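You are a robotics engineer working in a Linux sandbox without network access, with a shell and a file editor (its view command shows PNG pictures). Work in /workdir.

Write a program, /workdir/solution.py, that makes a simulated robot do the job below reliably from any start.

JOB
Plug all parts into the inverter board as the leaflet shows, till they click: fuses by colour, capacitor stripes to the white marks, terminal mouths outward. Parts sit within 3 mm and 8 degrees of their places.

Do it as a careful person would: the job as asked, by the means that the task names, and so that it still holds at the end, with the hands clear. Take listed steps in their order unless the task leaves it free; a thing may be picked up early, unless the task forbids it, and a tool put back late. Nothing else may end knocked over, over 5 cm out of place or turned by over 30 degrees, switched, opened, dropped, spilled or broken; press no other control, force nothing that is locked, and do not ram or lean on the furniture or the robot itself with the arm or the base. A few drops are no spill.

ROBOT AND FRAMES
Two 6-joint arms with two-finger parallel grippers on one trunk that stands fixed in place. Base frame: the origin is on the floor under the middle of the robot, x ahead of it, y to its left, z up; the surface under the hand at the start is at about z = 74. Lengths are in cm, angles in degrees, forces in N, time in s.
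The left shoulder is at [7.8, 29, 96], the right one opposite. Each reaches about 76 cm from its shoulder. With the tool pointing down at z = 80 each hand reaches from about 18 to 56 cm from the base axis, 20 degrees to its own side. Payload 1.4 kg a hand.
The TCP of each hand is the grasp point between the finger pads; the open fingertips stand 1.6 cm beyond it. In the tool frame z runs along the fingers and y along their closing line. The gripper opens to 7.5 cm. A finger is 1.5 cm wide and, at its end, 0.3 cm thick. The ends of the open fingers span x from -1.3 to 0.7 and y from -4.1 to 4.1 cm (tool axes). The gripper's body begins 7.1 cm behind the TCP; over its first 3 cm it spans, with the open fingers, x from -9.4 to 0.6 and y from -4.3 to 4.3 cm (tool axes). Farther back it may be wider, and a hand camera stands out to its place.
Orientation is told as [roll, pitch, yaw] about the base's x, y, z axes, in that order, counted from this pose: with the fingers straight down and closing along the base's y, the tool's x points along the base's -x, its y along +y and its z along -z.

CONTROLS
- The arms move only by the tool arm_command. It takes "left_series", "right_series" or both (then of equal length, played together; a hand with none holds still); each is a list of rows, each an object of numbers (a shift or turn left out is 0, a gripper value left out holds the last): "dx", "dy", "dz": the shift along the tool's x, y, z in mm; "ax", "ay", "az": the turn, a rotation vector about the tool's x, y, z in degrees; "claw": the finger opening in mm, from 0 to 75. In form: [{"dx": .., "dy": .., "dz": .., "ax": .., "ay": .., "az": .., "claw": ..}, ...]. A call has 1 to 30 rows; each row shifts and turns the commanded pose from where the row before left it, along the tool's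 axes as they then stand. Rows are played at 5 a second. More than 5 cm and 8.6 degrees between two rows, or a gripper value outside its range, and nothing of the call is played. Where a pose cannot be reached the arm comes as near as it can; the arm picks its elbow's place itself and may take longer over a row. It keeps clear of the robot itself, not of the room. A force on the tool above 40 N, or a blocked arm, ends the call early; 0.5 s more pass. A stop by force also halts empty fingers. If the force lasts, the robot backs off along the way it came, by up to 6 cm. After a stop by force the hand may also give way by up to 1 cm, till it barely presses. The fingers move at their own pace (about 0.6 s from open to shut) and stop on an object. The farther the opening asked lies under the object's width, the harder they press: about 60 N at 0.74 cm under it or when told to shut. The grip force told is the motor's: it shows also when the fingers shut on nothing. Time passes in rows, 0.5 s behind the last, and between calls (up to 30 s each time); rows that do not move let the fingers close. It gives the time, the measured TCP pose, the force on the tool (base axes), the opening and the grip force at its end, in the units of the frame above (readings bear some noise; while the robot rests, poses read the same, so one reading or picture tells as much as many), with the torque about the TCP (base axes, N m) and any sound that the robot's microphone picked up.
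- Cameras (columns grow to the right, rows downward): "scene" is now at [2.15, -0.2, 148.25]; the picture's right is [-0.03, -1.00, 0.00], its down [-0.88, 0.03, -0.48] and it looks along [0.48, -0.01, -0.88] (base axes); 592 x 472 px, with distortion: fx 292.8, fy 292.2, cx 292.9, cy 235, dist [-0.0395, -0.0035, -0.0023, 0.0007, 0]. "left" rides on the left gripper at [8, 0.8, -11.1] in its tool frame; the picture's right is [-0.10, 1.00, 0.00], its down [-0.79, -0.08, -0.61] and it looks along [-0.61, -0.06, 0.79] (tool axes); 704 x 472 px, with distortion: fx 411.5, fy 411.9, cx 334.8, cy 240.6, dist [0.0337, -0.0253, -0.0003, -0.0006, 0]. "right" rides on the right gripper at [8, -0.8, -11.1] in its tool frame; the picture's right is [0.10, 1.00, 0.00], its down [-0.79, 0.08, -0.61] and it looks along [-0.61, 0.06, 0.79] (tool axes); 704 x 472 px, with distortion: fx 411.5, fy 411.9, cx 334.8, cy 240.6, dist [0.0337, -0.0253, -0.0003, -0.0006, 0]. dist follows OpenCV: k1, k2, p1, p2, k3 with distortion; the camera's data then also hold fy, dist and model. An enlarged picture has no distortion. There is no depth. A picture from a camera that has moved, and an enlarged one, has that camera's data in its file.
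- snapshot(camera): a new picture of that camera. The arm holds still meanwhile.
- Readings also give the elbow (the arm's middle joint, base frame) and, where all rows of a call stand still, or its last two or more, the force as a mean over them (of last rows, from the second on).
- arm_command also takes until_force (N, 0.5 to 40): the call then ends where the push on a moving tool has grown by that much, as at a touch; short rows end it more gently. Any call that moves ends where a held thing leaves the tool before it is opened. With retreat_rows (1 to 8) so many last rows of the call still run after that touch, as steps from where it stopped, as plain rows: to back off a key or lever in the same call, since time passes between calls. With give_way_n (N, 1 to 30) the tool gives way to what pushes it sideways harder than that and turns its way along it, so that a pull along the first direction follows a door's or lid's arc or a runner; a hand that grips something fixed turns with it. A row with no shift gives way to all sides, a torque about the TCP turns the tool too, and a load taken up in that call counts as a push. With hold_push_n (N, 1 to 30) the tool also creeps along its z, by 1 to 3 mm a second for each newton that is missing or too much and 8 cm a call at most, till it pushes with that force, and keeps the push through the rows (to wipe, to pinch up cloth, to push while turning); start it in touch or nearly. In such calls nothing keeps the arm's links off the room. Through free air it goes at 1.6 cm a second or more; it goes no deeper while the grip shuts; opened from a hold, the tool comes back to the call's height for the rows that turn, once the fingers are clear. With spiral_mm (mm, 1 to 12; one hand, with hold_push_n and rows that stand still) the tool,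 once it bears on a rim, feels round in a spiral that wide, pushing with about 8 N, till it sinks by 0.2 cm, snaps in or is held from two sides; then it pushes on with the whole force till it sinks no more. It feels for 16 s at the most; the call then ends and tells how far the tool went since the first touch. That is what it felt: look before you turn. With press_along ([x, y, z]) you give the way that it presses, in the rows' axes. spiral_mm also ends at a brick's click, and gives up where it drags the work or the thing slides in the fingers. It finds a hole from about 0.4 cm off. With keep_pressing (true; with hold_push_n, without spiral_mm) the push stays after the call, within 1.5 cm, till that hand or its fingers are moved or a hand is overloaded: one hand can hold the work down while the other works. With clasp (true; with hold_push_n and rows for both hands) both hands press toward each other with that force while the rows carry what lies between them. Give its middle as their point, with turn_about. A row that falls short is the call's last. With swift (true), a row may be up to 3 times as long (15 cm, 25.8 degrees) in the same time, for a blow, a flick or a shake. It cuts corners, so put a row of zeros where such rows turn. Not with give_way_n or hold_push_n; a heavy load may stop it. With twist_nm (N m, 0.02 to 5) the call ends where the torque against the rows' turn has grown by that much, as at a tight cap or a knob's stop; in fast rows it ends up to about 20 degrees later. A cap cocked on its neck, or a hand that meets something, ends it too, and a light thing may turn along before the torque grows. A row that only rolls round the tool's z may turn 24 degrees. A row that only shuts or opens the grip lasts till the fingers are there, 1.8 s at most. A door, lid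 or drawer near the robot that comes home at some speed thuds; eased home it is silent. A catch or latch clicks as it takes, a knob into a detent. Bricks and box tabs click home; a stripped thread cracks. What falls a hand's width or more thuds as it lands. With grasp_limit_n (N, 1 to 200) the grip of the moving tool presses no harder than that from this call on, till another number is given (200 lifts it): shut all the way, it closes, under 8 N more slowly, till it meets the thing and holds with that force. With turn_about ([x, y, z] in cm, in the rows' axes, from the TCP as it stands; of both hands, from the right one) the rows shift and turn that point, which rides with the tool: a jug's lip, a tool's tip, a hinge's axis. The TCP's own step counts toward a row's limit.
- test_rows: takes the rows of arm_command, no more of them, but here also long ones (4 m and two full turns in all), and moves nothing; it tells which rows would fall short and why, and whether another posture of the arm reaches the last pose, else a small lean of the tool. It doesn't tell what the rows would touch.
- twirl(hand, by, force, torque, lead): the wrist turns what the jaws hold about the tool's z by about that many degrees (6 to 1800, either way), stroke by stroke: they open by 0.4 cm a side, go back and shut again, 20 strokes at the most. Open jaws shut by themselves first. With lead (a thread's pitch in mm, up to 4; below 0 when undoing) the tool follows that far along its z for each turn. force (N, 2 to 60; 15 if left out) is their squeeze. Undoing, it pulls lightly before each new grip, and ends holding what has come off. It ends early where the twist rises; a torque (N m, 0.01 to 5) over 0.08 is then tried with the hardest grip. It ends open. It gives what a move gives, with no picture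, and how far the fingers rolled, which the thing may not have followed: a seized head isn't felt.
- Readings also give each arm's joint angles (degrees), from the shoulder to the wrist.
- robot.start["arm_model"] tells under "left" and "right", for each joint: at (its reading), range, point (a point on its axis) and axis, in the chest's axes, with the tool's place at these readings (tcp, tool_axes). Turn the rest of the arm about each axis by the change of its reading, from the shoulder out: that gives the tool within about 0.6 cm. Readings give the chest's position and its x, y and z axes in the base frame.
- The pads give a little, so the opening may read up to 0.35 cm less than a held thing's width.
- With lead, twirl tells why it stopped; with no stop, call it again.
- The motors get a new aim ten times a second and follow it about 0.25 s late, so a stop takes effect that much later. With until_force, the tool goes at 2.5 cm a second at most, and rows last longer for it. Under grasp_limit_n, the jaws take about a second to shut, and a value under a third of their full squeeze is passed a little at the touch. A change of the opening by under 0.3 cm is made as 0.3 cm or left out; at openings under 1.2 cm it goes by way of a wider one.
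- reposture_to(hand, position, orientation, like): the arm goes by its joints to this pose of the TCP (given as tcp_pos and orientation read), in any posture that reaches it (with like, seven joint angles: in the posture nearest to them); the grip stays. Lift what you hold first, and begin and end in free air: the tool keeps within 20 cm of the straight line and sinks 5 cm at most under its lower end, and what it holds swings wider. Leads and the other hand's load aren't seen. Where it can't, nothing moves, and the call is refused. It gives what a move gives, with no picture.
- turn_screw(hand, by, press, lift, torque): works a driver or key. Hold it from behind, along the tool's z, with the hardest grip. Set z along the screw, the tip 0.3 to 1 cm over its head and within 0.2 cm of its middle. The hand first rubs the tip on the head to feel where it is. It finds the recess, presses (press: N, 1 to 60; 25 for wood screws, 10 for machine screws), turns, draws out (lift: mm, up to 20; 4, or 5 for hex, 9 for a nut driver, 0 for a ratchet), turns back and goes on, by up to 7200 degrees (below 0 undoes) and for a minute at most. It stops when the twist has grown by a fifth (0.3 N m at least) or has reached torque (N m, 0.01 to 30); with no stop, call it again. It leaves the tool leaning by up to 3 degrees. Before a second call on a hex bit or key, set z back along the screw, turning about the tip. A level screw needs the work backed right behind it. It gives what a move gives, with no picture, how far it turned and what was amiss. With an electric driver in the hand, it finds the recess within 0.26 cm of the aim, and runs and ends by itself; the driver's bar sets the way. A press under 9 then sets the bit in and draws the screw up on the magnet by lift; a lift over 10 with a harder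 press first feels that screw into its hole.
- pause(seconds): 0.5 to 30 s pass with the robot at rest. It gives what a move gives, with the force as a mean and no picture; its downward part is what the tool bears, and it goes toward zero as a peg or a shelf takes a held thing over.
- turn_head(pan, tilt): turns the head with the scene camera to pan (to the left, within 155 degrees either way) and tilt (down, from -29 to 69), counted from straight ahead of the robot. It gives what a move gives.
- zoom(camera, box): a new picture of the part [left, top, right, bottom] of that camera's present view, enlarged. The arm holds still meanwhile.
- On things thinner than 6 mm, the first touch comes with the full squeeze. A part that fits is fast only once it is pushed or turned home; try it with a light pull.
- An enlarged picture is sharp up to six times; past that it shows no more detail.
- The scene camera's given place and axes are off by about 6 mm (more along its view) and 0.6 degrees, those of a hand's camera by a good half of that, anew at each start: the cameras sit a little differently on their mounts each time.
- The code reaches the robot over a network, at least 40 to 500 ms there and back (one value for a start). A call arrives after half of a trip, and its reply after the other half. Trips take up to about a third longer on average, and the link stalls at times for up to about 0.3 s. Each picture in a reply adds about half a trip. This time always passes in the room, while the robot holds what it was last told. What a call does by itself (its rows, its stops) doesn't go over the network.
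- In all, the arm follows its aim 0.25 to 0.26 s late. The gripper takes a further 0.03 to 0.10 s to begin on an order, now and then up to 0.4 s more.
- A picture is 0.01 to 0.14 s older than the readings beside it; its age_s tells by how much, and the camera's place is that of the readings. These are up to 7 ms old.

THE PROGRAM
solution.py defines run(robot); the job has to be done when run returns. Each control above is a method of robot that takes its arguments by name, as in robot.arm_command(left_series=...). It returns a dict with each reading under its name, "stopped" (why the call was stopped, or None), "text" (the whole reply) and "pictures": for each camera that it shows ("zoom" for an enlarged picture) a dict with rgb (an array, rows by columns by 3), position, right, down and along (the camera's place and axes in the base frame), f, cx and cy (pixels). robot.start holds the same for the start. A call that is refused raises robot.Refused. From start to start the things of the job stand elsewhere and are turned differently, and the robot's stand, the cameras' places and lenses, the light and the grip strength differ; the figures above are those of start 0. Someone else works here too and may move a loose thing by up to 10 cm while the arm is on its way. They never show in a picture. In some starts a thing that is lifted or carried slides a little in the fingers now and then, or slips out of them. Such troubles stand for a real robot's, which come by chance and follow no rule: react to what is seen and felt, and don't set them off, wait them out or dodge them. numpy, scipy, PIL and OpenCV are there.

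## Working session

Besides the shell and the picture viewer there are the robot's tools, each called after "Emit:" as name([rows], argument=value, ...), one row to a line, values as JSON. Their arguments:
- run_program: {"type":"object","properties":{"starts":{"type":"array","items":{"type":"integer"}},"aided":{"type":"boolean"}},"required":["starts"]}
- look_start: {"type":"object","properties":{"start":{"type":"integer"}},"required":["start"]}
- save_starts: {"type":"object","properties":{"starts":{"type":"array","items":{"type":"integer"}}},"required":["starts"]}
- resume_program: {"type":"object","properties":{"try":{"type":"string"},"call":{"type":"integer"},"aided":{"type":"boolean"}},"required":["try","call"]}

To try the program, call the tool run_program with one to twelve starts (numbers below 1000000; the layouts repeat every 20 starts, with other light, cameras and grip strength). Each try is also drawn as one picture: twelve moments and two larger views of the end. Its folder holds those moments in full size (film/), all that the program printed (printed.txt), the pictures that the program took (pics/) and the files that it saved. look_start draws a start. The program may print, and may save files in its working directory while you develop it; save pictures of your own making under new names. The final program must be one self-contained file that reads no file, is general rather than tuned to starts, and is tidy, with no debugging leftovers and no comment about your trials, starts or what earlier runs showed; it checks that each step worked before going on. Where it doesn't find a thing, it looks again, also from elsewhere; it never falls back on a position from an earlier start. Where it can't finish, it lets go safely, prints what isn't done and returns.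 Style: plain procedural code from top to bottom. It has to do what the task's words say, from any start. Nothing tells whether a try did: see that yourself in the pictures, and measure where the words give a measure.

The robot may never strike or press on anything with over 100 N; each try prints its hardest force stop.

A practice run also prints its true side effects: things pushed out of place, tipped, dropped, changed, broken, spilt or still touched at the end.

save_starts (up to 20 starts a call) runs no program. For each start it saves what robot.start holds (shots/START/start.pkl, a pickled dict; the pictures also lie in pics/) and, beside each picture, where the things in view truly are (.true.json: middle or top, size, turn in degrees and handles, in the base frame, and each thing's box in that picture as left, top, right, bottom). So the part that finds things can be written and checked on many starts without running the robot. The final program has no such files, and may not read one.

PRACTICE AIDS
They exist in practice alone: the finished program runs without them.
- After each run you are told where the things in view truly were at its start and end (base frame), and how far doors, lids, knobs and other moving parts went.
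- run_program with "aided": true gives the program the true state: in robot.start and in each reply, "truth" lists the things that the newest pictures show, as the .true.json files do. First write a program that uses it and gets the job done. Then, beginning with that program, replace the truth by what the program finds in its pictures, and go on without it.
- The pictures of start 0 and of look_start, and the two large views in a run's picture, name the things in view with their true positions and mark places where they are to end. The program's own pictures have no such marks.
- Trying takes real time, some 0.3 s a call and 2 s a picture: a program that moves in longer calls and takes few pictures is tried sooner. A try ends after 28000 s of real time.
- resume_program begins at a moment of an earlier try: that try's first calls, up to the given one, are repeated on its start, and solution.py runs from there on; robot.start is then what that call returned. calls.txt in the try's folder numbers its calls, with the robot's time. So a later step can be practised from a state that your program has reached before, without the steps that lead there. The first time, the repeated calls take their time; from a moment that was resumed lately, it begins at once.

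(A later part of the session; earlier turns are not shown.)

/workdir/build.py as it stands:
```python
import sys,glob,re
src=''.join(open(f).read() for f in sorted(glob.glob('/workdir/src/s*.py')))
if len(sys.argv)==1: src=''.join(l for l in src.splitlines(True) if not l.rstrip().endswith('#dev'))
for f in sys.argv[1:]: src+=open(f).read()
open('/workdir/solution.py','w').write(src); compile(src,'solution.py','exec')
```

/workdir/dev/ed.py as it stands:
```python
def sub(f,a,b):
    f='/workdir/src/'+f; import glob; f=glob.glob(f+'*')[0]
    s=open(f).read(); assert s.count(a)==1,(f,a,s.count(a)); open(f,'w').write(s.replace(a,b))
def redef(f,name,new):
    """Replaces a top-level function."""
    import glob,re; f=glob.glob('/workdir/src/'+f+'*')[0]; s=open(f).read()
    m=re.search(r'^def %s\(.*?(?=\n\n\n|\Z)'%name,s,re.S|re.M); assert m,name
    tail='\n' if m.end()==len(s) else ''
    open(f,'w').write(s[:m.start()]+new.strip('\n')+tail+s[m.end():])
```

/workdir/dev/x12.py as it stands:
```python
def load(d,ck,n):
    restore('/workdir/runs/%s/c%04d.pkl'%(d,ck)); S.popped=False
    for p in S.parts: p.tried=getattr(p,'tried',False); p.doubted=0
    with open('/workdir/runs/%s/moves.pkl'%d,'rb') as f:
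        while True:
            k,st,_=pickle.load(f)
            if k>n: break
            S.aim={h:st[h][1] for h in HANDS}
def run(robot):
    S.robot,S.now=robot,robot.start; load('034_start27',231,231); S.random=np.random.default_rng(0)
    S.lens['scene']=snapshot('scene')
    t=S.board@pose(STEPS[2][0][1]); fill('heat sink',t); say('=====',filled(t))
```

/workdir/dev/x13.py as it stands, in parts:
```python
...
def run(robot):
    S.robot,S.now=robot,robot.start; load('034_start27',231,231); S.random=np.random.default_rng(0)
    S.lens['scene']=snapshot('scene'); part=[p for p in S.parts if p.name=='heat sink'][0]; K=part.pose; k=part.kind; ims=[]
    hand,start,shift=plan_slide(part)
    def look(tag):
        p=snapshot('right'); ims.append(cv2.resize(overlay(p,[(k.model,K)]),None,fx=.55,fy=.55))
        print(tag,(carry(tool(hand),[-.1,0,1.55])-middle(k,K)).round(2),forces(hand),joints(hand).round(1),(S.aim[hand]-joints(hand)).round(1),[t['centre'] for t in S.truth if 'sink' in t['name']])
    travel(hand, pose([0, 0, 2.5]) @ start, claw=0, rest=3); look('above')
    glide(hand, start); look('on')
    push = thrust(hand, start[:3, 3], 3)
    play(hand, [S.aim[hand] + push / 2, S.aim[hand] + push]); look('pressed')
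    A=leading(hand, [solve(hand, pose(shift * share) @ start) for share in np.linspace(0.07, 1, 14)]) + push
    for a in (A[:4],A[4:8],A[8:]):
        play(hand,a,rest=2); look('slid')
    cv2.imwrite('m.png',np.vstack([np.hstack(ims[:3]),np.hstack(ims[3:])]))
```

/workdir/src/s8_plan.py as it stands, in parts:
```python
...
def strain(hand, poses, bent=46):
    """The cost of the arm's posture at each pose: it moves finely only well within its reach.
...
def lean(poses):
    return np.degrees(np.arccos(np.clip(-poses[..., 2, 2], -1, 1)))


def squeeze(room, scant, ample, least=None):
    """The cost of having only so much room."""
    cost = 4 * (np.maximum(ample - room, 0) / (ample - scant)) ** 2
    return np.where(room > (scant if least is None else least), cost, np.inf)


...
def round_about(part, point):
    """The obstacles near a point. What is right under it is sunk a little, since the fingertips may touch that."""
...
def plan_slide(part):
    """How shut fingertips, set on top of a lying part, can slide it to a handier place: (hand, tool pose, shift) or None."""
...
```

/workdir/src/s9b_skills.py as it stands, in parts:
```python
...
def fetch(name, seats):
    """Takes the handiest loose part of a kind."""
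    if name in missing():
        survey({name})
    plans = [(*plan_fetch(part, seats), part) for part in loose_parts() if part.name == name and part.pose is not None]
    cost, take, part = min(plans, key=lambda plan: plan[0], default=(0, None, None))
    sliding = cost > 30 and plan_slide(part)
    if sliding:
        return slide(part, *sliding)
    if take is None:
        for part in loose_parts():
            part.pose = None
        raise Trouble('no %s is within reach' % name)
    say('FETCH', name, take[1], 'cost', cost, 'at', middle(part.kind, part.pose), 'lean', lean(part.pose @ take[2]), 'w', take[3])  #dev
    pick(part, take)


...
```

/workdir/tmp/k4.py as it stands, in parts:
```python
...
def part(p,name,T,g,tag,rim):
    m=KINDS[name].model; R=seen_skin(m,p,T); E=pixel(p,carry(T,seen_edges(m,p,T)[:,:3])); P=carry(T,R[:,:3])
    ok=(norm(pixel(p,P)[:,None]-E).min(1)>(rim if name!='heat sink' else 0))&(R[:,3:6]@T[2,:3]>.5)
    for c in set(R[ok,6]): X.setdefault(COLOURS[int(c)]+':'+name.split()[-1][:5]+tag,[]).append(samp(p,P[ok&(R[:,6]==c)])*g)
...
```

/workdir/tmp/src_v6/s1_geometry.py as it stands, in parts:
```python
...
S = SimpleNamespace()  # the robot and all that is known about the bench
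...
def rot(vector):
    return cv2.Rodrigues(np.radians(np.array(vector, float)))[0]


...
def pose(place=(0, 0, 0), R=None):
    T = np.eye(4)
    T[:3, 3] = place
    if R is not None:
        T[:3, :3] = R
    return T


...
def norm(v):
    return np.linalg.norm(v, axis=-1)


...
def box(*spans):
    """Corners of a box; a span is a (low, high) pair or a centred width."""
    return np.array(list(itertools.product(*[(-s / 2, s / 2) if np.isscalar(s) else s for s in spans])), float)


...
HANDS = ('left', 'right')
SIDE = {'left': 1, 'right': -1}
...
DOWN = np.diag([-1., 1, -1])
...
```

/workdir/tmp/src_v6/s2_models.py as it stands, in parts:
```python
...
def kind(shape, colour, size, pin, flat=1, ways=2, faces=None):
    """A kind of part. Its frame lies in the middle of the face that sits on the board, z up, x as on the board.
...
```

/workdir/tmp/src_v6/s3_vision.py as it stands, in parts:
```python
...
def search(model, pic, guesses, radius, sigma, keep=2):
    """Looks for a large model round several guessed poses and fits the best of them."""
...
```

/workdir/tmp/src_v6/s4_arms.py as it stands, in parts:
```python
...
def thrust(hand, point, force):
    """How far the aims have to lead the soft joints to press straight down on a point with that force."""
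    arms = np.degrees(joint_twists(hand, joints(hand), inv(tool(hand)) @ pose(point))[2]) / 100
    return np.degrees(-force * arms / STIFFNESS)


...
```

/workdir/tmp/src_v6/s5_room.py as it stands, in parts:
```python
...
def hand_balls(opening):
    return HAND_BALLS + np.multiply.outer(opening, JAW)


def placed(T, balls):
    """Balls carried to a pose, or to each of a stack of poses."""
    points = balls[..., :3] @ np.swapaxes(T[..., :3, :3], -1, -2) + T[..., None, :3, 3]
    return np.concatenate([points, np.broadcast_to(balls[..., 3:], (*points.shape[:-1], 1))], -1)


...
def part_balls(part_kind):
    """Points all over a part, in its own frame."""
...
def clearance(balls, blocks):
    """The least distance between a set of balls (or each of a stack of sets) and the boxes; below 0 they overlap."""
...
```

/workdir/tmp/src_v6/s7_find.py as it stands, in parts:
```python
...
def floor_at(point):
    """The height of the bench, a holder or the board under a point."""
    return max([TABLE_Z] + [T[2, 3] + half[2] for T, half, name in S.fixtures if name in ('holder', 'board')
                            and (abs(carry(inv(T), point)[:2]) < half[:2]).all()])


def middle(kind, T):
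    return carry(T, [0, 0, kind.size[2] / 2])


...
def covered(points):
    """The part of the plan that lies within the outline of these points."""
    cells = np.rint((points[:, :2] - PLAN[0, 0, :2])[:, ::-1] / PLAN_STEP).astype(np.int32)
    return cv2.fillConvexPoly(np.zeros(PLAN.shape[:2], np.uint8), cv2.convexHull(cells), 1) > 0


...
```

Emit:
resume_program(try="034_start27", call=231, aided=true)

```text
start 27: the program ran to its end; ended at 466 s after 13 calls; force stops 0; side effects: none; picture: runs/039_start27/film.png
truly, at the start (base frame, cm): smoothing capacitor middle [53.9, 29.7, 75.2], turned -98.0 degrees; smoothing capacitor middle [32.0, 6.5, 75.2], turned 97.0 degrees; smoothing capacitor middle [50.8, 15.6, 77.0], turned -90.0 degrees; heat sink middle [76.1, -26.1, 75.2], turned 137.0 degrees; drive transformer middle [35.6, -4.7, 75.5], turned 130.0 degrees; ring choke middle [54.9, 36.8, 74.8], turned 54.0 degrees; changeover relay middle [62.5, 4.1, 75.0], turned -37.0 degrees; changeover relay middle [39.3, -30.6, 76.6], turned -100.0 degrees; blade fuse middle [28.1, 24.4, 74.4], turned -166.0 degrees; blade fuse middle [30.0, 16.9, 74.4], turned -9.0 degrees; blade fuse middle [36.4, 15.6, 75.9], turned -90.0 degrees; driver module middle [57.6, -14.3, 74.9], turned 81.0 degrees; terminal plug middle [46.4, -31.9, 75.9], turned -100.0 degrees; terminal plug middle [32.2, -29.3, 75.9], turned -100.0 degrees; parts holder middle [43.5, -27.9, 74.7], turned -100.0 degrees; parts holder middle [47.2, 19.0, 74.7], turned -90.0 degrees
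truly, at the end (base frame, cm): smoothing capacitor middle [52.7, 5.5, 77.9], turned -90.0 degrees; smoothing capacitor middle [52.7, 0.7, 77.9], turned -90.0 degrees; smoothing capacitor middle [52.7, -4.2, 77.9], turned -90.0 degrees; heat sink middle [76.1, -26.1, 75.2], turned 137.0 degrees; drive transformer middle [47.3, 5.0, 77.4], turned -90.0 degrees; ring choke middle [47.3, -0.9, 77.6], turned -90.0 degrees; changeover relay middle [62.5, 4.1, 75.0], turned -37.0 degrees; changeover relay middle [39.3, -30.6, 76.6], turned -100.0 degrees; blade fuse middle [28.1, 24.4, 74.4], turned -166.0 degrees; blade fuse middle [30.0, 16.9, 74.4], turned -9.0 degrees; blade fuse middle [36.4, 15.6, 75.9], turned -90.0 degrees; driver module middle [57.6, -14.3, 74.9], turned 81.0 degrees; terminal plug middle [46.4, -31.9, 75.9], turned -100.0 degrees; terminal plug middle [32.2, -29.3, 75.9], turned -100.0 degrees; parts holder middle [43.5, -27.9, 74.7], turned -100.0 degrees; multimeter middle [33.5, 51.5, 75.1], turned -90.0 degrees
above [-0.08  0.23  3.74] F=[-11   0   2] [  4.   76.4  42.9  15.2  78.3 -97.9] [-0.   1.6 -1.6 -0.7 -0.7 -0.6] [[76.1, -26.1, 75.2]]
on [-0.04 -0.03  1.34] F=[-12  -1   3] [  3.5  79.7  41.7  13.2  78.4 -97.9] [-0.3  1.9 -1.8 -0.9 -0.1 -0. ] [[76.1, -26.1, 75.2]]
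pressed [ 0.   -0.02  1.04] F=[-12  -1   5] [  3.5  80.3  41.1  13.1  78.4 -97.9] [-0.3  2.8 -0.3  2.5 -0.2  0.5] [[76.1, -26.1, 75.2]]
slid [-1.22 -0.12  1.05] F=[12  0 -1] [  3.8  75.1  52.4   6.3  78.6 -97.8] [ 0.4 -0.3  1.6  3.4  0.5  1.2] [[76.1, -26.1, 75.2]]
slid [-4.4  -0.22 -1.22] F=[ 9 -1 -2] [  3.9  70.9  63.9   3.   78.6 -97.5] [ 0.5 -1.2  1.1  0.8  0.6  1. ] [[76.1, -26.1, 75.2]]
slid [-7.64 -0.27 -1.19] F=[ 8  0 -2] [  4.1  64.1  78.8  -5.2  78.8 -97.3] [ 0.5 -1.4  1.3  0.9  0.6  1. ] [[76.1, -26.1, 75.2]]
```

View /workdir/runs/039_start27/m.png

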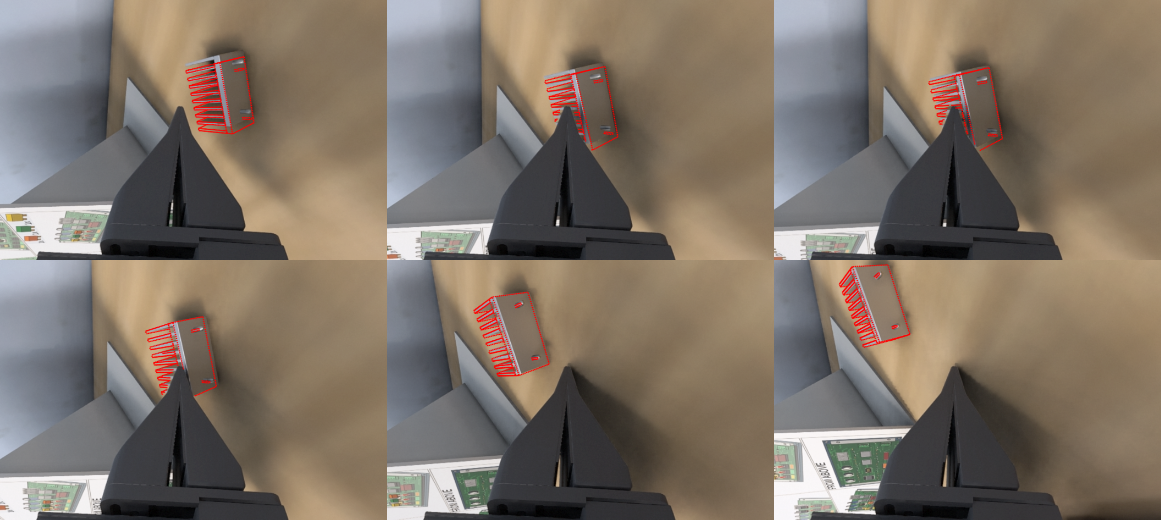

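```bash
cd /workdir; export OMP_NUM_THREADS=1; cat > tmp/e3.py <<'E'
import sys; sys.path.insert(0,'/workdir/dev')
from ed import *
redef('s8','plan_slide','''def plan_slide(part):
    """How shut fingertips, set behind a lying part, can slide it to a handier place: (hand, tool pose, shift) or None."""
    centre, balls = middle(part.kind, part.pose), placed(part.pose, part_balls(part.kind))
    hand, floor, blocks = HANDS[int(centre[1] < 0)], floor_at(centre), round_about(part, centre)
    things, out = [b for b in blocks if b[0][2, 3] + b[1][2] > floor + 0.1] + [S.stand], centre[:2] - [6, 30 * SIDE[hand]]
    angles = box(np.degrees(np.arctan2(*out[::-1])) + np.array([-10, 0, 10]), range(-76, 21, 4), range(-90, 91, 15))
    turns = np.array([pose(R=R @ DOWN) for R in Rotation.from_euler('ZYZ', angles, degrees=True).as_matrix()])
    best = (np.inf, None, None)
    for angle in np.arange(0, 360, 15) + S.random.uniform(15):
        ahead = rot([0, 0, angle])[:, 0]
        way = [pose(ahead * distance) for distance in (0, 2, 4, 6, 8)]
        room = np.array([clearance(placed(T, balls), things) for T in way])
        end = centre + 8 * ahead
        if room.min() > min(room[0] - 0.2, 0.8) and floor_at(end) == floor and S.bench[covered(box(6, 6, (0,)) + end)].all():
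            behind = centre - ahead * (1 + (part.kind.size / 2 / abs(ahead @ part.pose[:3, :3]).clip(0.01)).min())
            poses = pose([*behind[:2], max(balls[:, 2].max() - 0.8, floor + 0.3)]) @ turns @ pose([0.1, 0, -1.55])
            cost = abs(norm(out + 8 * ahead[:2]) - 38) / 1.5 + 2 * max(3 - room[-1], 0) + (lean(poses) / 35) ** 2
            cost += np.max([strain(hand, T @ poses) + squeeze(clearance(placed(T @ poses, hand_balls(0)), blocks), 0.3, 0.8)
                            for T in way[::2] + [pose([0, 0, 2.5])]], axis=0)
            best = min(best, (cost.min(), poses[cost.argmin()], 8 * ahead), key=lambda b: b[0])
    return None if best[1] is None or part.pose[2, 2] > 0.5 else (hand, *best[1:])
''')
E
python3 tmp/e3.py; sed -i 's/S.random.uniform(15)/S.random.uniform(0, 15)/' src/s8_plan.py; sed -i "s/start\[:3, 3\], 3)/start[:3, 3], 2)/; s/hand,start,shift=plan_slide(part)/hand,start,shift=plan_slide(part); print(lean(start),shift,solve(hand,start))/" dev/x13.py; python3 build.py dev/tail.py dev/x13.py
```

```text
(no output)
```

Emit:
resume_program(try="034_start27", call=231, aided=true)

```text
start 27: the program ran to its end; ended at 468 s after 13 calls; force stops 0; side effects: inv sink is still touched; picture: runs/040_start27/film.png
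truly, at the start (base frame, cm): smoothing capacitor middle [53.9, 29.7, 75.2], turned -98.0 degrees; smoothing capacitor middle [32.0, 6.5, 75.2], turned 97.0 degrees; smoothing capacitor middle [50.8, 15.6, 77.0], turned -90.0 degrees; heat sink middle [76.1, -26.1, 75.2], turned 137.0 degrees; drive transformer middle [35.6, -4.7, 75.5], turned 130.0 degrees; ring choke middle [54.9, 36.8, 74.8], turned 54.0 degrees; changeover relay middle [62.5, 4.1, 75.0], turned -37.0 degrees; changeover relay middle [39.3, -30.6, 76.6], turned -100.0 degrees; blade fuse middle [28.1, 24.4, 74.4], turned -166.0 degrees; blade fuse middle [30.0, 16.9, 74.4], turned -9.0 degrees; blade fuse middle [36.4, 15.6, 75.9], turned -90.0 degrees; driver module middle [57.6, -14.3, 74.9], turned 81.0 degrees; terminal plug middle [46.4, -31.9, 75.9], turned -100.0 degrees; terminal plug middle [32.2, -29.3, 75.9], turned -100.0 degrees; parts holder middle [43.5, -27.9, 74.7], turned -100.0 degrees; parts holder middle [47.2, 19.0, 74.7], turned -90.0 degrees
truly, at the end (base frame, cm): smoothing capacitor middle [52.7, 5.5, 77.9], turned -90.0 degrees; smoothing capacitor middle [52.7, 0.7, 77.9], turned -90.0 degrees; smoothing capacitor middle [52.7, -4.2, 77.9], turned -90.0 degrees; heat sink middle [69.6, -29.2, 75.2], turned 137.0 degrees; drive transformer middle [47.3, 5.0, 77.4], turned -90.0 degrees; ring choke middle [47.3, -0.9, 77.6], turned -90.0 degrees; changeover relay middle [62.5, 4.1, 75.0], turned -37.0 degrees; changeover relay middle [39.3, -30.6, 76.6], turned -100.0 degrees; blade fuse middle [28.1, 24.4, 74.4], turned -166.0 degrees; blade fuse middle [30.0, 16.9, 74.4], turned -9.0 degrees; blade fuse middle [36.4, 15.6, 75.9], turned -90.0 degrees; driver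 module middle [57.6, -14.3, 74.9], turned 81.0 degrees; terminal plug middle [46.4, -31.9, 75.9], turned -100.0 degrees; terminal plug middle [32.2, -29.3, 75.9], turned -100.0 degrees; parts holder middle [43.5, -27.9, 74.7], turned -100.0 degrees; multimeter middle [33.5, 51.5, 75.1], turned -90.0 degrees
63.999999999999986 [-7.28 -3.32  0.  ] [ 2.77 87.23 40.81 -8.06 98.18 95.76]
above [2.41 1.19 3.08] F=[-11   0   4] [ 2.8 81.9 45.8 -7.9 97.6 95.3] [-0.   2.2 -2.5 -0.3  0.6  0.5] [[76.1, -26.1, 75.2]]
on [2.75 1.34 0.95] F=[-12  -2   5] [ 3.  87.  40.9 -8.8 98.  95.8] [ 0.2  2.3 -2.1  0.2  1.   0.6] [[76.3, -26.1, 75.2]]
pressed [2.84 1.44 0.86] F=[-10  -1   6] [ 3.1 87.6 40.  -8.5 98.  95.9] [ 0.2  2.7 -0.5  2.5  1.   0.1] [[76.4, -26.1, 75.4]]
slid [1.24 0.93 0.9 ] F=[10  2 -3] [  2.2  81.7  53.2 -16.7  97.   95.4] [-0.5 -0.4  1.2  3.4 -0.3 -1.1] [[75.2, -26.6, 75.2]]
slid [-0.79  0.01  0.91] F=[ 8  2 -2] [  1.3  76.5  64.9 -23.1  96.2  95. ] [-0.5 -0.6  1.5  3.1 -0.2 -1.1] [[73.2, -27.5, 75.2]]
slid [-4.43 -1.68  0.93] F=[ 6  1 -2] [ -0.5  69.6  81.1 -32.4  94.6  94. ] [-0.5 -0.5  1.5  3.  -0.2 -0.9] [[69.6, -29.2, 75.2]]
```

View /workdir/runs/040_start27/m.png

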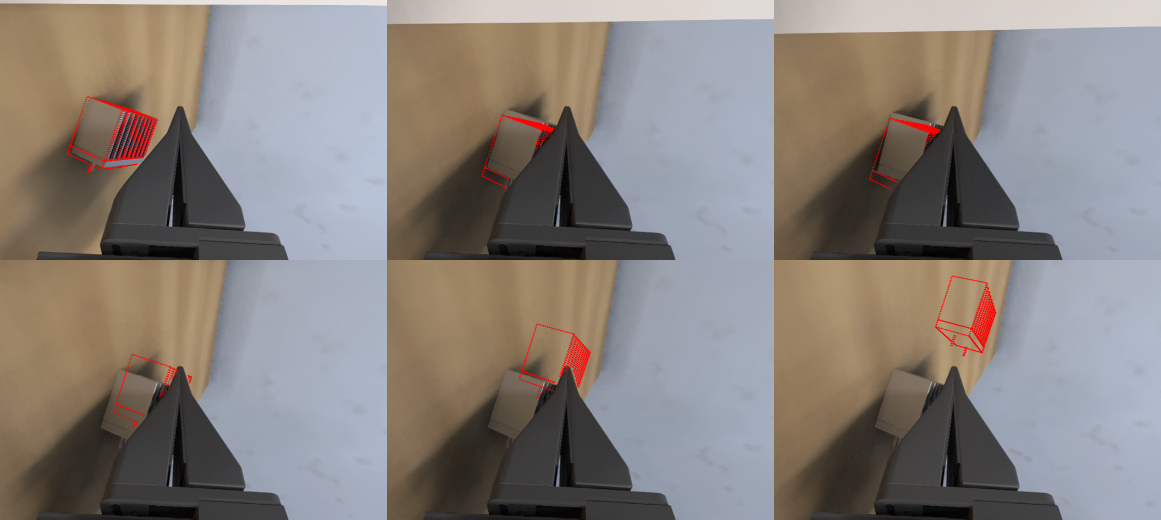

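```bash
cd /workdir; export OMP_NUM_THREADS=1; cat > tmp/e4.py <<'E'
import sys; sys.path.insert(0,'/workdir/dev')
from ed import *
redef('s8','plan_slide','''def plan_slide(part):
    """How shut fingertips, set behind a lying part, can slide it to a handier place: (hand, tool pose, shift) or None."""
    centre, balls = middle(part.kind, part.pose), placed(part.pose, part_balls(part.kind))
    hand, floor, blocks = HANDS[int(centre[1] < 0)], floor_at(centre), round_about(part, centre)
    things, out = [b for b in blocks if b[0][2, 3] + b[1][2] > floor + 0.1] + [S.stand], centre[:2] - [6, 30 * SIDE[hand]]
    angles = box(np.degrees(np.arctan2(*out[::-1])) + np.array([-10, 0, 10]), range(-76, 21, 4), range(-90, 91, 15))
    turns = np.array([pose(R=R @ DOWN) for R in Rotation.from_euler('ZYZ', angles, degrees=True).as_matrix()])

    def cost_at(poses):
        cost = strain(hand, poses) + (lean(poses) / 35) ** 2
        fingers = placed(poses[np.isfinite(cost)], hand_balls(0))
        cost[np.isfinite(cost)] += squeeze(clearance(fingers, blocks), 0.3, 0.8) + squeeze(clearance(fingers, things), 0.5, 3)
        return cost

    best = (np.inf, None, None)
    for angle in np.arange(0, 360, 15) + S.random.uniform(0, 15):
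        ahead = rot([0, 0, angle])[:, 0]
        way, end = [pose(ahead * distance) for distance in (0, 2, 4, 6, 8)], centre + 8 * ahead
        room = np.array([clearance(placed(T, balls), things) for T in way])
        if room.min() > min(room[0] - 0.2, 0.8) and floor_at(end) == floor and S.bench[covered(box(6, 6, (0,)) + end)].all():
            behind = centre - ahead * (1 + (part.kind.size / 2 / abs(ahead @ part.pose[:3, :3]).clip(0.01)).min())
            poses = pose([*behind[:2], max(balls[:, 2].max() - 0.8, floor + 0.3)]) @ turns @ pose([0.1, 0, -1.55])
            cost = np.max([cost_at(T @ poses) for T in way[::2] + [pose([0, 0, 2.5])]], axis=0)
            cost += abs(norm(out + 8 * ahead[:2]) - 38) / 1.5 + 2 * max(3 - room[-1], 0)
            best = min(best, (cost.min(), poses[cost.argmin()], 8 * ahead), key=lambda b: b[0])
    return None if best[1] is None or part.pose[2, 2] > 0.5 else (hand, *best[1:])
''')
sub('s9b',"sliding = cost > 30 and plan_slide(part)","sliding = cost > S.random.uniform(25, 32) and plan_slide(part)")
sub('s9b',"push = thrust(hand, start[:3, 3], 3)","push = thrust(hand, start[:3, 3], 1.5)")
E
python3 tmp/e4.py; sed -i "s/t=S.board@pose(STEPS\[2\]\[0\]\[1\]); fill/t=S.board@pose(STEPS[2][0][1]); fill/" dev/x12.py; cat dev/f1.py; python3 build.py dev/tail.py dev/x12.py
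```

```text
class Enough(Exception): pass
_run=run
def run(robot):
    t0=time.time(); _fill=fill; _recover=recover; _check=checkpoint; fails=[]; st={}
    def counted():
        _recover(); st['n']+=1
    def check():
        _check()
        if st['n']>=5 or S.now['clock']>st['t']+520: raise Enough
    def limited(name,target):
        if len(fails)>2 or S.now['clock']>3200 or any(t is target for t in fails): return
        st.update(n=0,t=S.now['clock'])
        with suppress(Enough): _fill(name,target)
        say('=====',name,filled(target),'took %.0f'%(S.now['clock']-st['t']),'real %.0f'%(time.time()-t0))
        if not filled(target): fails.append(target)
    globals().update(fill=limited,recover=counted,checkpoint=check)
    try: _run(robot)
    except Exception: say(traceback.format_exc())
```

Emit:
resume_program(try="034_start27", call=231, aided=true)

```text
start 27: the program ran to its end; ended at 590 s after 69 calls; force stops 0; side effects: none; picture: runs/041_start27/film.png
truly, at the start (base frame, cm): smoothing capacitor middle [53.9, 29.7, 75.2], turned -98.0 degrees; smoothing capacitor middle [32.0, 6.5, 75.2], turned 97.0 degrees; smoothing capacitor middle [50.8, 15.6, 77.0], turned -90.0 degrees; heat sink middle [76.1, -26.1, 75.2], turned 137.0 degrees; drive transformer middle [35.6, -4.7, 75.5], turned 130.0 degrees; ring choke middle [54.9, 36.8, 74.8], turned 54.0 degrees; changeover relay middle [62.5, 4.1, 75.0], turned -37.0 degrees; changeover relay middle [39.3, -30.6, 76.6], turned -100.0 degrees; blade fuse middle [28.1, 24.4, 74.4], turned -166.0 degrees; blade fuse middle [30.0, 16.9, 74.4], turned -9.0 degrees; blade fuse middle [36.4, 15.6, 75.9], turned -90.0 degrees; driver module middle [57.6, -14.3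, 74.9], turned 81.0 degrees; terminal plug middle [46.4, -31.9, 75.9], turned -100.0 degrees; terminal plug middle [32.2, -29.3, 75.9], turned -100.0 degrees; parts holder middle [43.5, -27.9, 74.7], turned -100.0 degrees; parts holder middle [47.2, 19.0, 74.7], turned -90.0 degrees
truly, at the end (base frame, cm): smoothing capacitor middle [52.7, 5.5, 77.9], turned -90.0 degrees; smoothing capacitor middle [52.7, 0.7, 77.9], turned -90.0 degrees; smoothing capacitor middle [52.7, -4.2, 77.9], turned -90.0 degrees; heat sink middle [52.9, -11.0, 77.5], turned -90.0 degrees; drive transformer middle [47.3, 5.0, 77.4], turned -90.0 degrees; ring choke middle [47.3, -0.9, 77.6], turned -90.0 degrees; changeover relay middle [62.5, 4.1, 75.0], turned -37.0 degrees; changeover relay middle [39.3, -30.6, 76.6], turned -100.0 degrees; blade fuse middle [28.1, 24.4, 74.4], turned -166.0 degrees; blade fuse middle [30.0, 16.9, 74.4], turned -9.0 degrees; blade fuse middle [36.4, 15.6, 75.9], turned -90.0 degrees; driver module middle [57.6, -14.3, 74.9], turned 81.0 degrees; terminal plug middle [46.4, -31.9, 75.9], turned -100.0 degrees; terminal plug middle [32.2, -29.3, 75.9], turned -100.0 degrees; parts holder middle [43.5, -27.9, 74.7], turned -100.0 degrees; multimeter middle [33.5, 51.5, 75.1], turned -90.0 degrees
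```

```bash
cd /workdir; d=$(ls -d runs/041*); cut -c1-170 $d/out.txt | grep -v "held heat\|moved" | head -50
```

```text
[1 447s] SLIDE heat sink right lean 64.00 q [0.28 88 38 -7.11 87 90] shift [-6.63 -4.48 .00]
[4 458s]   pressed [0.31 .45 -.05 -1.13 .63 -.09] F=[-9  0  6]
[5 462s]   slid [0.49 .59 .07 -1.25 .81 -.25] F=[ 7  0 -2]
[20 470s]   found heat sink 1.03 [70 -31 75] up [0.00 1.00 -.00] yaw 137
[20 470s]   survey done; missing set()
[20 470s] FETCH heat sink right cost 18.10 at [70 -31 75] lean 54.00 w 5.12
[22 489s]   examine heat sink 0.60 [0.06 .01 -.93 2.16 -3.64 -.57]
[23 494s]   half way [-.14 -.24 -.22 .09 -.23 -.07] F=[-12   2   3] open 7.46
[24 496s]   close_in [0.05 -.10 -.12 .38 -.04 -.25] F=[-12   2   2]
[25 497s]   gripped 4.55 of 5.12
[27 499s] OPTIONS heat sink right direct 12.43 handover None limit 12.43
[27 499s]   lay at [31 8.40 75] up [0.00 1.00 .00] lean 53.15
[31 513s] FETCH heat sink left cost 3.13 at [31 8.40 75] lean 0.00 w 4.60
[35 526s]   examine heat sink 1.11 [-.20 .01 .58 .06 2.37 -.17]
[37 531s]   half way [0.00 .09 .02 .23 .02 -.10] F=[0 0 3] open 7.07
[38 532s]   close_in [0.11 -.07 .04 -.04 .33 -.11] F=[1 1 3]
[39 534s]   gripped 4.51 of 4.60
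[41 536s] OPTIONS heat sink left direct 15.43 handover 2.77 limit 15.43
[44 542s]   text: every row is in reach
[45 542s]   text: every row is in reach
[47 552s]   taker sees 0.87 [0.07 .01 -.03 .13 .39 -.14] q [24 11 152 -31 71 95] [38 22 144 -49 69 36] rooms [0.63 .63 .63 .63]
[49 556s]   half way [-.05 -.01 .01 -.04 -.24 -.04] F=[-4 -4  2] open 4.93
[50 557s]   close_in [-.04 .07 .02 -.07 -.25 .05] F=[-3 -3  4]
[54 562s]   text: every row is in reach
[56 566s] OPTIONS heat sink right direct 0.42 handover None limit 15.43
[59 575s]  ABOVE 0 aim [-.00 -.00] place [0.01 -.30 1.42 -.17 -.33 .09] seat [-.00 .04 -.07 -.10 -.00 .00] lean 9.97 watched False
[62 579s]    steered 3 0.01 q3 55.59
[63 581s]  LAND place [-.05 -.11 .11 .30 -.65 .32] pin 0.80 F=[5 1 6]
[65 583s]  PRESS 12 place [0.03 -.03 .13 .34 -.39 -.01] F=[ 5  0 14] False
[66 586s]   text: heard: snap
[66 586s]  PRESS 24 snap F=[-3 -1 23]
[69 590s] ===== True
```

```bash
cd /workdir; cp -r src tmp/src_v7; f() { awk -v a=$2 -v b=$3 '{n=substr($1,2)+0; if(n>=a&&n<=b) print}' runs/$1/out.txt | grep -v " held \|every row\|found " | cut -c1-190; }; f 034_start30 66 100; echo; f 034_start30 425 480
```

```text
[66 109s]   survey done; missing set()
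[67 109s]   label hues [28 140 58]
[67 109s] FETCH choke right cost 8.96 at [26 -1.26 75] lean 10.68 w 3.40
[71 170s]   examine choke 1.14 [0.14 -.05 -.23 -1.88 -1.07 .52]
[73 175s]   text: right hand out of reach, approached as far as the arm can: row 4 (row 4: the arm would meet the robot's body; short by 0.6 cm and 0.0 degrees)
[73 175s] TROUBLE the right arm was stopped: out of reach
[75 179s] FETCH choke left cost 10.14 at [26 -1.13 75] lean 18.83 w 3.40
[80 195s]   examine choke 1.06 [-.25 -.03 .12 -.31 .92 -.89]
[82 200s]   half way [-.06 .04 -.01 -.13 .00 .45] F=[ 1 -1  2] open 5.88
[83 202s]   close_in [-.03 -.01 -.03 -.10 -.06 .47] F=[1 1 2]
[84 204s]   gripped 3.26 of 3.40
[86 206s]      moved 0.98 [-.01 .07 .05 2.28 .29 -.06]
[86 206s] OPTIONS choke left direct 12.08 handover None limit 12.08
[86 206s]   lay at [26 -1.20 75] up [0.00 1.00 .00] lean 17.73
[97 222s]   survey done; missing set()
[97 222s] FETCH choke right cost 4.75 at [26 -1.39 75] lean 20.70 w 3.40

[425 949s]  LAND place [0.01 -.10 .54 1.38 .47 .08] pin 0.80 F=[-2  5  6]
[427 951s]   weak board left 0.31
[427 951s]   then 0.64
[428 951s]      moved 0.88 [0.00 .00 .01 -.13 -.11 -.01]
[428 951s]  PRESS 12 place [0.02 -.01 .06 1.86 .18 .07] F=[-1  3 13] False
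[431 957s]      moved 0.84 [0.02 -.03 .00 -.86 .12 .02]
[431 957s]  PRESS 24 place [0.04 -.04 .04 .89 .43 .07] F=[-2  3 24] False
[434 961s]      moved 0.83 [0.00 -.00 .01 -.13 -.01 -.01]
[434 961s]  PRESS 25 place [0.04 -.05 .05 .75 .46 .08] F=[-2  2 24] False
[435 966s]   text: stopped in row 6 (left hand): the arm was blocked; the commanded pose is now the measured one
[435 966s] TROUBLE the left arm was stopped: stopped in row 6 (left hand): the arm was blocked; the commanded pose is now the measured one
[437 970s] OPTIONS relay left direct 4.53 handover None limit 12.10
[442 980s]   text: heard: pop
[442 980s]   side views 7 [1.06 1.11 1.13]
[447 996s]      moved 0.90 [0.01 -.05 .01 -.97 -.05 .08]
[447 996s]  ABOVE 0 aim [-.00 -.00] place [-.04 -.05 1.53 -.89 -.42 .32] seat [0.06 -.06 -.01 -.06 -.03 -.22] lean 32.44 watched True
[449 1001s]    steered 2 0.06 q3 82.59
[450 1003s]  LAND place [-.00 -.11 .53 -1.31 -.32 .23] pin 0.80 F=[-4  3  6]
[452 1005s]   weak board left 0.31
[452 1005s]   then 0.65
[453 1005s]      moved 0.82 [0.01 -.01 .00 -.02 -.04 .04]
[453 1005s]  PRESS 12 place [0.03 -.10 .12 -1.02 -.51 .20] F=[ 0  0 14] False
[456 1010s]      moved 0.80 [-.01 -.10 .02 .01 .09 -.09]
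[456 1010s]  PRESS 24 place [0.02 -.19 .08 -1.00 -.41 .08] F=[ 0  0 25] False
[459 1014s]      moved 0.83 [0.01 -.00 -.00 -.12 .01 .01]
[459 1014s]  PRESS 25 place [0.03 -.20 .07 -1.11 -.38 .08] F=[-1  1 25] False
[460 1018s]   text: stopped in row 6 (left hand): the arm was blocked; the commanded pose is now the measured one
[460 1018s] TROUBLE the left arm was stopped: stopped in row 6 (left hand): the arm was blocked; the commanded pose is now the measured one
[462 1022s] OPTIONS relay left direct 4.91 handover None limit 12.10
[467 1032s]   side views 12 [1.46 1.46 1.50]
[472 1046s]      moved 0.86 [-.04 .18 -.02 1.26 .09 -.07]
[472 1046s]  ABOVE 0 aim [-.00 -.00] place [-.03 -.04 .26 .76 .07 .05] seat [0.01 .07 .20 .12 .02 -.11] lean 33.14 watched True
[473 1050s]   text: heard: pop
[476 1052s]      moved 0.97 [-.00 .01 -.00 .63 -.08 .00]
[476 1052s]  ABOVE 1 aim [-.00 -.00] place [-.22 -.06 1.83 .70 .09 .10] seat [0.03 .02 .07 .00 -.15 .05] lean 32.33 watched True
[477 1056s]    steered 1 0.06 q3 82.18
[478 1059s]  LAND place [0.06 -.04 .55 .26 -.23 -.10] pin 0.80 F=[0 1 6]
```

```bash
cd /workdir; f() { awk -v a=$2 -v b=$3 '{n=substr($1,2)+0; if(n>=a&&n<=b) print}' runs/$1/out.txt | grep -v " held \|every row\|found " | cut -c1-190; }; f 034_start30 405 425; echo ...; f 034_start30 479 500; grep -h -B3 -A3 "pop" runs/03[1-4]_*/out.txt | grep -v " held \|every row\|found \|moved" | cut -c1-170 | tail -60; grep -c "PRESS 31\|PRESS 32" runs/03[1-4]_*/out.txt | tr '\n' ' ' | sed 's/runs.//g; s/.out.txt//g'
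```

```text
[405 905s]      moved 0.99 [-.00 .03 .03 -.17 .20 .04]
[405 905s] OPTIONS relay left direct 3.86 handover None limit 12.10
[408 911s]      moved 0.87 [-.01 -.18 .13 -.85 -.13 -.11]
[408 911s]  ABOVE 0 aim [-.00 -.00] place [0.10 -.18 1.78 -.90 -.30 -.00] seat [0.04 -.02 .00 -.01 .02 -.11] lean 30.40 watched False
[412 918s]    steered 4 0.08 q3 79.41
[413 920s]  LAND place [0.28 -.11 .75 -.99 -.04 -.08] pin 0.80 F=[-4  6  7]
[415 922s]      moved 0.92 [-.00 .11 -.11 -1.65 .03 .01]
[415 922s]  PRESS 12 place [0.17 .13 .81 -2.21 .18 .17] F=[-1  1 16] False
[417 926s] OPTIONS relay left direct 5.29 handover None limit 12.10
[418 928s]   side views 16 [0.94 1.05 1.05]
[423 943s]      moved 0.93 [0.01 .05 -.00 1.66 -.12 .08]
[423 943s]  ABOVE 0 aim [-.00 -.00] place [-.11 -.25 1.20 1.20 .53 .04] seat [0.01 .04 -.00 .03 -.01 -.06] lean 32.53 watched True
[424 947s]    steered 1 0.05 q3 82.49
[425 949s]  LAND place [0.01 -.10 .54 1.38 .47 .08] pin 0.80 F=[-2  5  6]
...
[481 1061s]      moved 0.89 [-.00 .02 -.01 .99 -.09 -.00]
[481 1061s]  PRESS 12 place [0.01 -.01 .42 1.55 -.23 -.03] F=[ 1 -1 14] False
[482 1065s]   text: heard: snap
[482 1065s]  PRESS 24 snap F=[-1  3 24]
[485 1070s] ===== relay True took 210 real 1630
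[489 1082s] FETCH orange fuse left cost 0.52 at [31 23 76] lean 1.00 w 0.86
[491 1090s]   examine orange fuse 1.11 [-.01 .05 -.00 .54 1.66 -.11]
[492 1093s]   half way [-.01 .04 .04 -.15 .19 .46] F=[1 0 2] open 3.40
[493 1095s]   close_in [-.04 -.16 .10 .47 .00 -.35] F=[-1  0  2]
[494 1096s]   gripped 0.81 of 0.86
[496 1099s]      moved 0.91 [0.02 -.01 -.09 .04 .32 .01]
[496 1099s] OPTIONS orange fuse left direct 0.22 handover None limit 12.16
[499 1105s]      moved 1.01 [0.02 -.01 -.04 -.03 -.18 -.01]
[499 1105s]  ABOVE 0 aim [-.00 -.00] place [0.12 .06 1.98 .51 -.46 -.06] seat [0.14 -.05 -.05 .04 -.05 -.25] lean 0.88 watched False
[435 966s] TROUBLE the left arm was stopped: stopped in row 6 (left hand): the arm was blocked; the commanded pose is now the measured one
[437 970s] OPTIONS relay left direct 4.53 handover None limit 12.10
[442 980s]   text: heard: pop
[442 980s]   side views 7 [1.06 1.11 1.13]
--
[472 1046s]  ABOVE 0 aim [-.00 -.00] place [-.03 -.04 .26 .76 .07 .05] seat [0.01 .07 .20 .12 .02 -.11] lean 33.14 watched True
[473 1050s]   text: heard: pop
[476 1052s]  ABOVE 1 aim [-.00 -.00] place [-.22 -.06 1.83 .70 .09 .10] seat [0.03 .02 .07 .00 -.15 .05] lean 32.33 watched True
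031_start1:0 031_start13:0 031_start3:0 031_start7:0 032_start11:0 032_start12:0 032_start15:0 032_start16:0 032_start17:0 032_start18:0 032_start19:0 033_start15:0 033_start22:0 033_start24:0 033_start25:0 033_start28:0 033_start29:0 034_start26:0 034_start27:0 034_start30:0 034_start33:0 034_start34:0 034_start80:0 
```

```bash
cd /workdir; export OMP_NUM_THREADS=1; grep -ho "heard:.*" runs/0[23]*/out.txt | sort | uniq -c | sort -rn | head; python3 - <<'E'
import glob,re,collections
D=collections.defaultdict(list)
for f in sorted(glob.glob('runs/03[1-4]_*/out.txt')):
    L=[l for l in open(f) if re.search('OPTIONS|PRESS|LAND',l)]
    for i,l in enumerate(L):
        if 'OPTIONS' in l: name=l.split()[3]
        if 'LAND' in l:
            seq=[]
            for m in L[i+1:]:
                if 'PRESS' not in m: break
                z=re.search(r'place \[(.*?)\]',m); seq.append('S' if 'snap' in m else z.group(1).split()[2])
            if len(seq)>1 or seq==['S']: D[name].append('>'.join(seq))
for k,v in D.items(): print(k,' '.join(v))
E
cat tmp/t1.py; python3 tmp/t1.py runs/034_start30 relay 420 484
```

```text
    510 heard: snap
     10 heard: snap | stopped in row 6 (left hand): the arm was blocked; the commanded pose is now the measured one
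      6 heard: snap | stopped in row 6 (right hand): the arm was blocked; the commanded pose is now the measured one
      4 heard: snap | stopped in row 3 (left hand): the force on the tool passed its limit at 40 N (the readings are from after the stop); the commanded pose is now the measured one
      4 heard: pop
      2 heard: snap | stopped in row 3 (right hand): the force on the tool passed its limit at 40 N (the readings are from after the stop); the commanded pose is now the measured one
      1 heard: thud, thud | stopped in row 14 (right hand): the held thing left the tool; the commanded pose is now the measured one
      1 heard: snap | stopped in row 4 (right hand): the force on the tool passed its limit at 40 N (the readings are from after the stop); the commanded pose is now the measured one
      1 heard: snap | stopped in row 4 (left hand): the force on the tool passed its limit at 40 N (the readings are from after the stop); the commanded pose is now the measured one
choke S S S S S S S S S S S S S S S S S S S S S S S
transformer .14>S .10>S .08>S .12>S .08>S .15>S .18>S .17>S .23>S S .09>S .23>S .14>S .13>S .09>S .08>S .16>S .19>S .13>S .16>S .10>S .10>S .11>S
capacitor S .36>S .32>S S .36>S S S S S S S S S S S S S S .45>S .39>S .43>S .40>S .37>S .34>S S S S .30>S S .34>S S S .41>S .32>S S S S S S .36>S .37>S S .39>S .37>S S S S S S S S .49>S S .34>S .37>S S S .38>S .35>S .35>S .37>S .31>S .55>.69 S .42>S S .41>S
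heat .17>S S S .16>S .14>S .30>S .30>S .28>S .16>S .17>S .13>S .17>S .16>S .18>S .17>S .22>S .11>S .28>S .15>S .54>.53 .16>S S
driver S .38>S .23>S .36>S .32>S S .46>S .43>S S .53>.58 .32>S .21>S .44>S .26>S S .52>.53 .38>S .34>S S S .52>.51 .34>S .23>S .35>S S
relay .44>S .43>S .33>S .40>S S S S .32>S S .49>S .43>S .52>S .64>S .51>S S .41>S .35>S .34>S .47>S .46>S .36>S S .49>S .35>S .43>S .42>S .44>S S S .35>S .43>S S .42>S .37>S S S .48>S .06>.04>.05 .12>.08>.07 .42>S .35>S S S .38>S S S
orange .36>S .41>S .55>S .54>S S S .46>S .57>S .34>S .42>S .48>S .37>S .37>S .32>S .47>S .28>S .35>S .53>S .34>S .27>S S .47>S
green .43>S .94>S .42>S .95>.92 .46>S S .30>S S .47>S .45>S S S S .30>S .52>S .94>.92 .48>S .28>S .42>S .42>S .40>S .42>S S .33>S
yellow S .46>S .45>S S S .33>S S .40>S S .45>S .48>S S .38>S .49>S S .50>S .42>S .48>S .40>S .32>S .43>S .50>S
terminal .41>S .40>S .37>S .54>S .42>S .35>S .39>S .40>S .49>S .39>S .40>S .41>S .52>S .34>S .44>S .59>S .49>S .54>S .30>S .42>S .39>S S .47>S .37>S .47>S S .44>S .44>S .45>S .46>S .44>S .45>S .40>S .30>S .49>S .46>S .50>S .44>S .51>S .47>S S .43>S .43>S .44>S
exec(open('/workdir/dev/lib.py').read())
d,name=sys.argv[1],sys.argv[2]
for f in sorted(glob.glob(d+'/p[0-9]*.pkl')):
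    n=int(os.path.basename(f)[1:-4])
    if int(sys.argv[3])<=n<=int(sys.argv[4]):
        t=pickle.load(open(f,'rb'))
        for q in t[4] or []:
            if name in q['name']: print(n,t[0]['camera'],{k:v for k,v in q.items() if k not in('name','box')})
422 left {'centre': [42.5, -1.5, 78.5], 'size': [2.8, 2.1, 4.1], 'yaw': -90.0, 'tilt': 1, 'foot_top_z': [76.4, 80.6]}
422 left {'centre': [42.2, -6.4, 79.6], 'size': [2.8, 2.1, 4.1], 'yaw': -90.0, 'tilt': 2, 'foot_top_z': [77.5, 81.7]}
423 right {'centre': [42.5, -1.5, 78.5], 'size': [2.8, 2.1, 4.1], 'yaw': -90.0, 'tilt': 1, 'foot_top_z': [76.4, 80.6]}
423 right {'centre': [42.2, -6.4, 79.6], 'size': [2.8, 2.1, 4.1], 'yaw': -90.0, 'tilt': 2, 'foot_top_z': [77.5, 81.7]}
427 left {'centre': [42.5, -1.5, 78.5], 'size': [2.8, 2.1, 4.1], 'yaw': -90.0, 'tilt': 1, 'foot_top_z': [76.4, 80.6]}
427 left {'centre': [42.4, -6.6, 78.5], 'size': [2.8, 2.1, 4.1], 'yaw': -90.0, 'tilt': 3, 'foot_top_z': [76.4, 80.6]}
428 right {'centre': [42.5, -1.5, 78.5], 'size': [2.8, 2.1, 4.1], 'yaw': -90.0, 'tilt': 1, 'foot_top_z': [76.4, 80.6]}
428 right {'centre': [42.4, -6.6, 78.5], 'size': [2.8, 2.1, 4.1], 'yaw': -90.0, 'tilt': 3, 'foot_top_z': [76.4, 80.6]}
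430 left {'centre': [42.5, -1.5, 78.5], 'size': [2.8, 2.1, 4.1], 'yaw': -90.0, 'tilt': 1, 'foot_top_z': [76.4, 80.6]}
430 left {'centre': [42.4, -6.6, 78.5], 'size': [2.8, 2.1, 4.1], 'yaw': -90.0, 'tilt': 3, 'foot_top_z': [76.4, 80.6]}
431 right {'centre': [42.5, -1.5, 78.5], 'size': [2.8, 2.1, 4.1], 'yaw': -90.0, 'tilt': 1, 'foot_top_z': [76.4, 80.6]}
431 right {'centre': [42.4, -6.6, 78.5], 'size': [2.8, 2.1, 4.1], 'yaw': -90.0, 'tilt': 3, 'foot_top_z': [76.4, 80.6]}
433 left {'centre': [42.5, -1.5, 78.5], 'size': [2.8, 2.1, 4.1], 'yaw': -90.0, 'tilt': 1, 'foot_top_z': [76.4, 80.6]}
433 left {'centre': [42.4, -6.6, 78.5], 'size': [2.8, 2.1, 4.1], 'yaw': -90.0, 'tilt': 2, 'foot_top_z': [76.4, 80.6]}
434 right {'centre': [42.5, -1.5, 78.5], 'size': [2.8, 2.1, 4.1], 'yaw': -90.0, 'tilt': 1, 'foot_top_z': [76.4, 80.6]}
434 right {'centre': [42.4, -6.6, 78.5], 'size': [2.8, 2.1, 4.1], 'yaw': -90.0, 'tilt': 2, 'foot_top_z': [76.4, 80.6]}
446 left {'centre': [42.5, -1.5, 78.5], 'size': [2.8, 2.1, 4.1], 'yaw': -90.0, 'tilt': 1, 'foot_top_z': [76.4, 80.6]}
446 left {'centre': [42.5, -6.5, 80.0], 'size': [2.8, 2.1, 4.1], 'yaw': -90.0, 'tilt': 2, 'foot_top_z': [77.9, 82.1]}
447 right {'centre': [42.5, -1.5, 78.5], 'size': [2.8, 2.1, 4.1], 'yaw': -90.0, 'tilt': 1, 'foot_top_z': [76.4, 80.6]}
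447 right {'centre': [42.5, -6.5, 80.0], 'size': [2.8, 2.1, 4.1], 'yaw': -90.0, 'tilt': 2, 'foot_top_z': [77.9, 82.1]}
452 left {'centre': [42.5, -1.5, 78.5], 'size': [2.8, 2.1, 4.1], 'yaw': -90.0, 'tilt': 1, 'foot_top_z': [76.4, 80.6]}
452 left {'centre': [42.5, -6.5, 78.6], 'size': [2.8, 2.1, 4.1], 'yaw': -90.0, 'tilt': 2, 'foot_top_z': [76.5, 80.7]}
453 right {'centre': [42.5, -1.5, 78.5], 'size': [2.8, 2.1, 4.1], 'yaw': -90.0, 'tilt': 1, 'foot_top_z': [76.4, 80.6]}
453 right {'centre': [42.5, -6.5, 78.5], 'size': [2.8, 2.1, 4.1], 'yaw': -90.0, 'tilt': 2, 'foot_top_z': [76.4, 80.6]}
455 left {'centre': [42.5, -1.5, 78.5], 'size': [2.8, 2.1, 4.1], 'yaw': -90.0, 'tilt': 1, 'foot_top_z': [76.4, 80.6]}
455 left {'centre': [42.5, -6.5, 78.5], 'size': [2.8, 2.1, 4.1], 'yaw': -90.0, 'tilt': 2, 'foot_top_z': [76.4, 80.6]}
456 right {'centre': [42.5, -1.5, 78.5], 'size': [2.8, 2.1, 4.1], 'yaw': -90.0, 'tilt': 1, 'foot_top_z': [76.4, 80.6]}
456 right {'centre': [42.5, -6.5, 78.5], 'size': [2.8, 2.1, 4.1], 'yaw': -90.0, 'tilt': 2, 'foot_top_z': [76.4, 80.6]}
458 left {'centre': [42.5, -1.5, 78.5], 'size': [2.8, 2.1, 4.1], 'yaw': -90.0, 'tilt': 1, 'foot_top_z': [76.4, 80.6]}
458 left {'centre': [42.5, -6.5, 78.5], 'size': [2.8, 2.1, 4.1], 'yaw': -90.0, 'tilt': 2, 'foot_top_z': [76.4, 80.6]}
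459 right {'centre': [42.5, -1.5, 78.5], 'size': [2.8, 2.1, 4.1], 'yaw': -90.0, 'tilt': 1, 'foot_top_z': [76.4, 80.6]}
459 right {'centre': [42.5, -6.5, 78.5], 'size': [2.8, 2.1, 4.1], 'yaw': -90.0, 'tilt': 2, 'foot_top_z': [76.4, 80.6]}
471 left {'centre': [42.5, -1.5, 78.5], 'size': [2.8, 2.1, 4.1], 'yaw': -90.0, 'tilt': 1, 'foot_top_z': [76.4, 80.6]}
471 left {'centre': [42.4, -6.5, 78.7], 'size': [2.8, 2.1, 4.1], 'yaw': -90.0, 'tilt': 2, 'foot_top_z': [76.6, 80.8]}
472 right {'centre': [42.5, -1.5, 78.5], 'size': [2.8, 2.1, 4.1], 'yaw': -90.0, 'tilt': 1, 'foot_top_z': [76.4, 80.6]}
472 right {'centre': [42.4, -6.5, 78.7], 'size': [2.8, 2.1, 4.1], 'yaw': -90.0, 'tilt': 2, 'foot_top_z': [76.6, 80.8]}
475 left {'centre': [42.5, -1.5, 78.5], 'size': [2.8, 2.1, 4.1], 'yaw': -90.0, 'tilt': 1, 'foot_top_z': [76.4, 80.6]}
475 left {'centre': [42.4, -6.3, 80.3], 'size': [2.8, 2.1, 4.1], 'yaw': -90.0, 'tilt': 2, 'foot_top_z': [78.2, 82.4]}
476 right {'centre': [42.5, -1.5, 78.5], 'size': [2.8, 2.1, 4.1], 'yaw': -90.0, 'tilt': 1, 'foot_top_z': [76.4, 80.6]}
476 right {'centre': [42.4, -6.3, 80.3], 'size': [2.8, 2.1, 4.1], 'yaw': -90.0, 'tilt': 2, 'foot_top_z': [78.2, 82.3]}
480 left {'centre': [42.5, -1.5, 78.5], 'size': [2.8, 2.1, 4.1], 'yaw': -90.0, 'tilt': 1, 'foot_top_z': [76.4, 80.6]}
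480 left {'centre': [42.4, -6.5, 78.9], 'size': [2.8, 2.1, 4.1], 'yaw': -90.0, 'tilt': 2, 'foot_top_z': [76.8, 81.0]}
481 right {'centre': [42.5, -1.5, 78.5], 'size': [2.8, 2.1, 4.1], 'yaw': -90.0, 'tilt': 1, 'foot_top_z': [76.4, 80.6]}
481 right {'centre': [42.4, -6.5, 78.9], 'size': [2.8, 2.1, 4.1], 'yaw': -90.0, 'tilt': 2, 'foot_top_z': [76.8, 81.0]}
```

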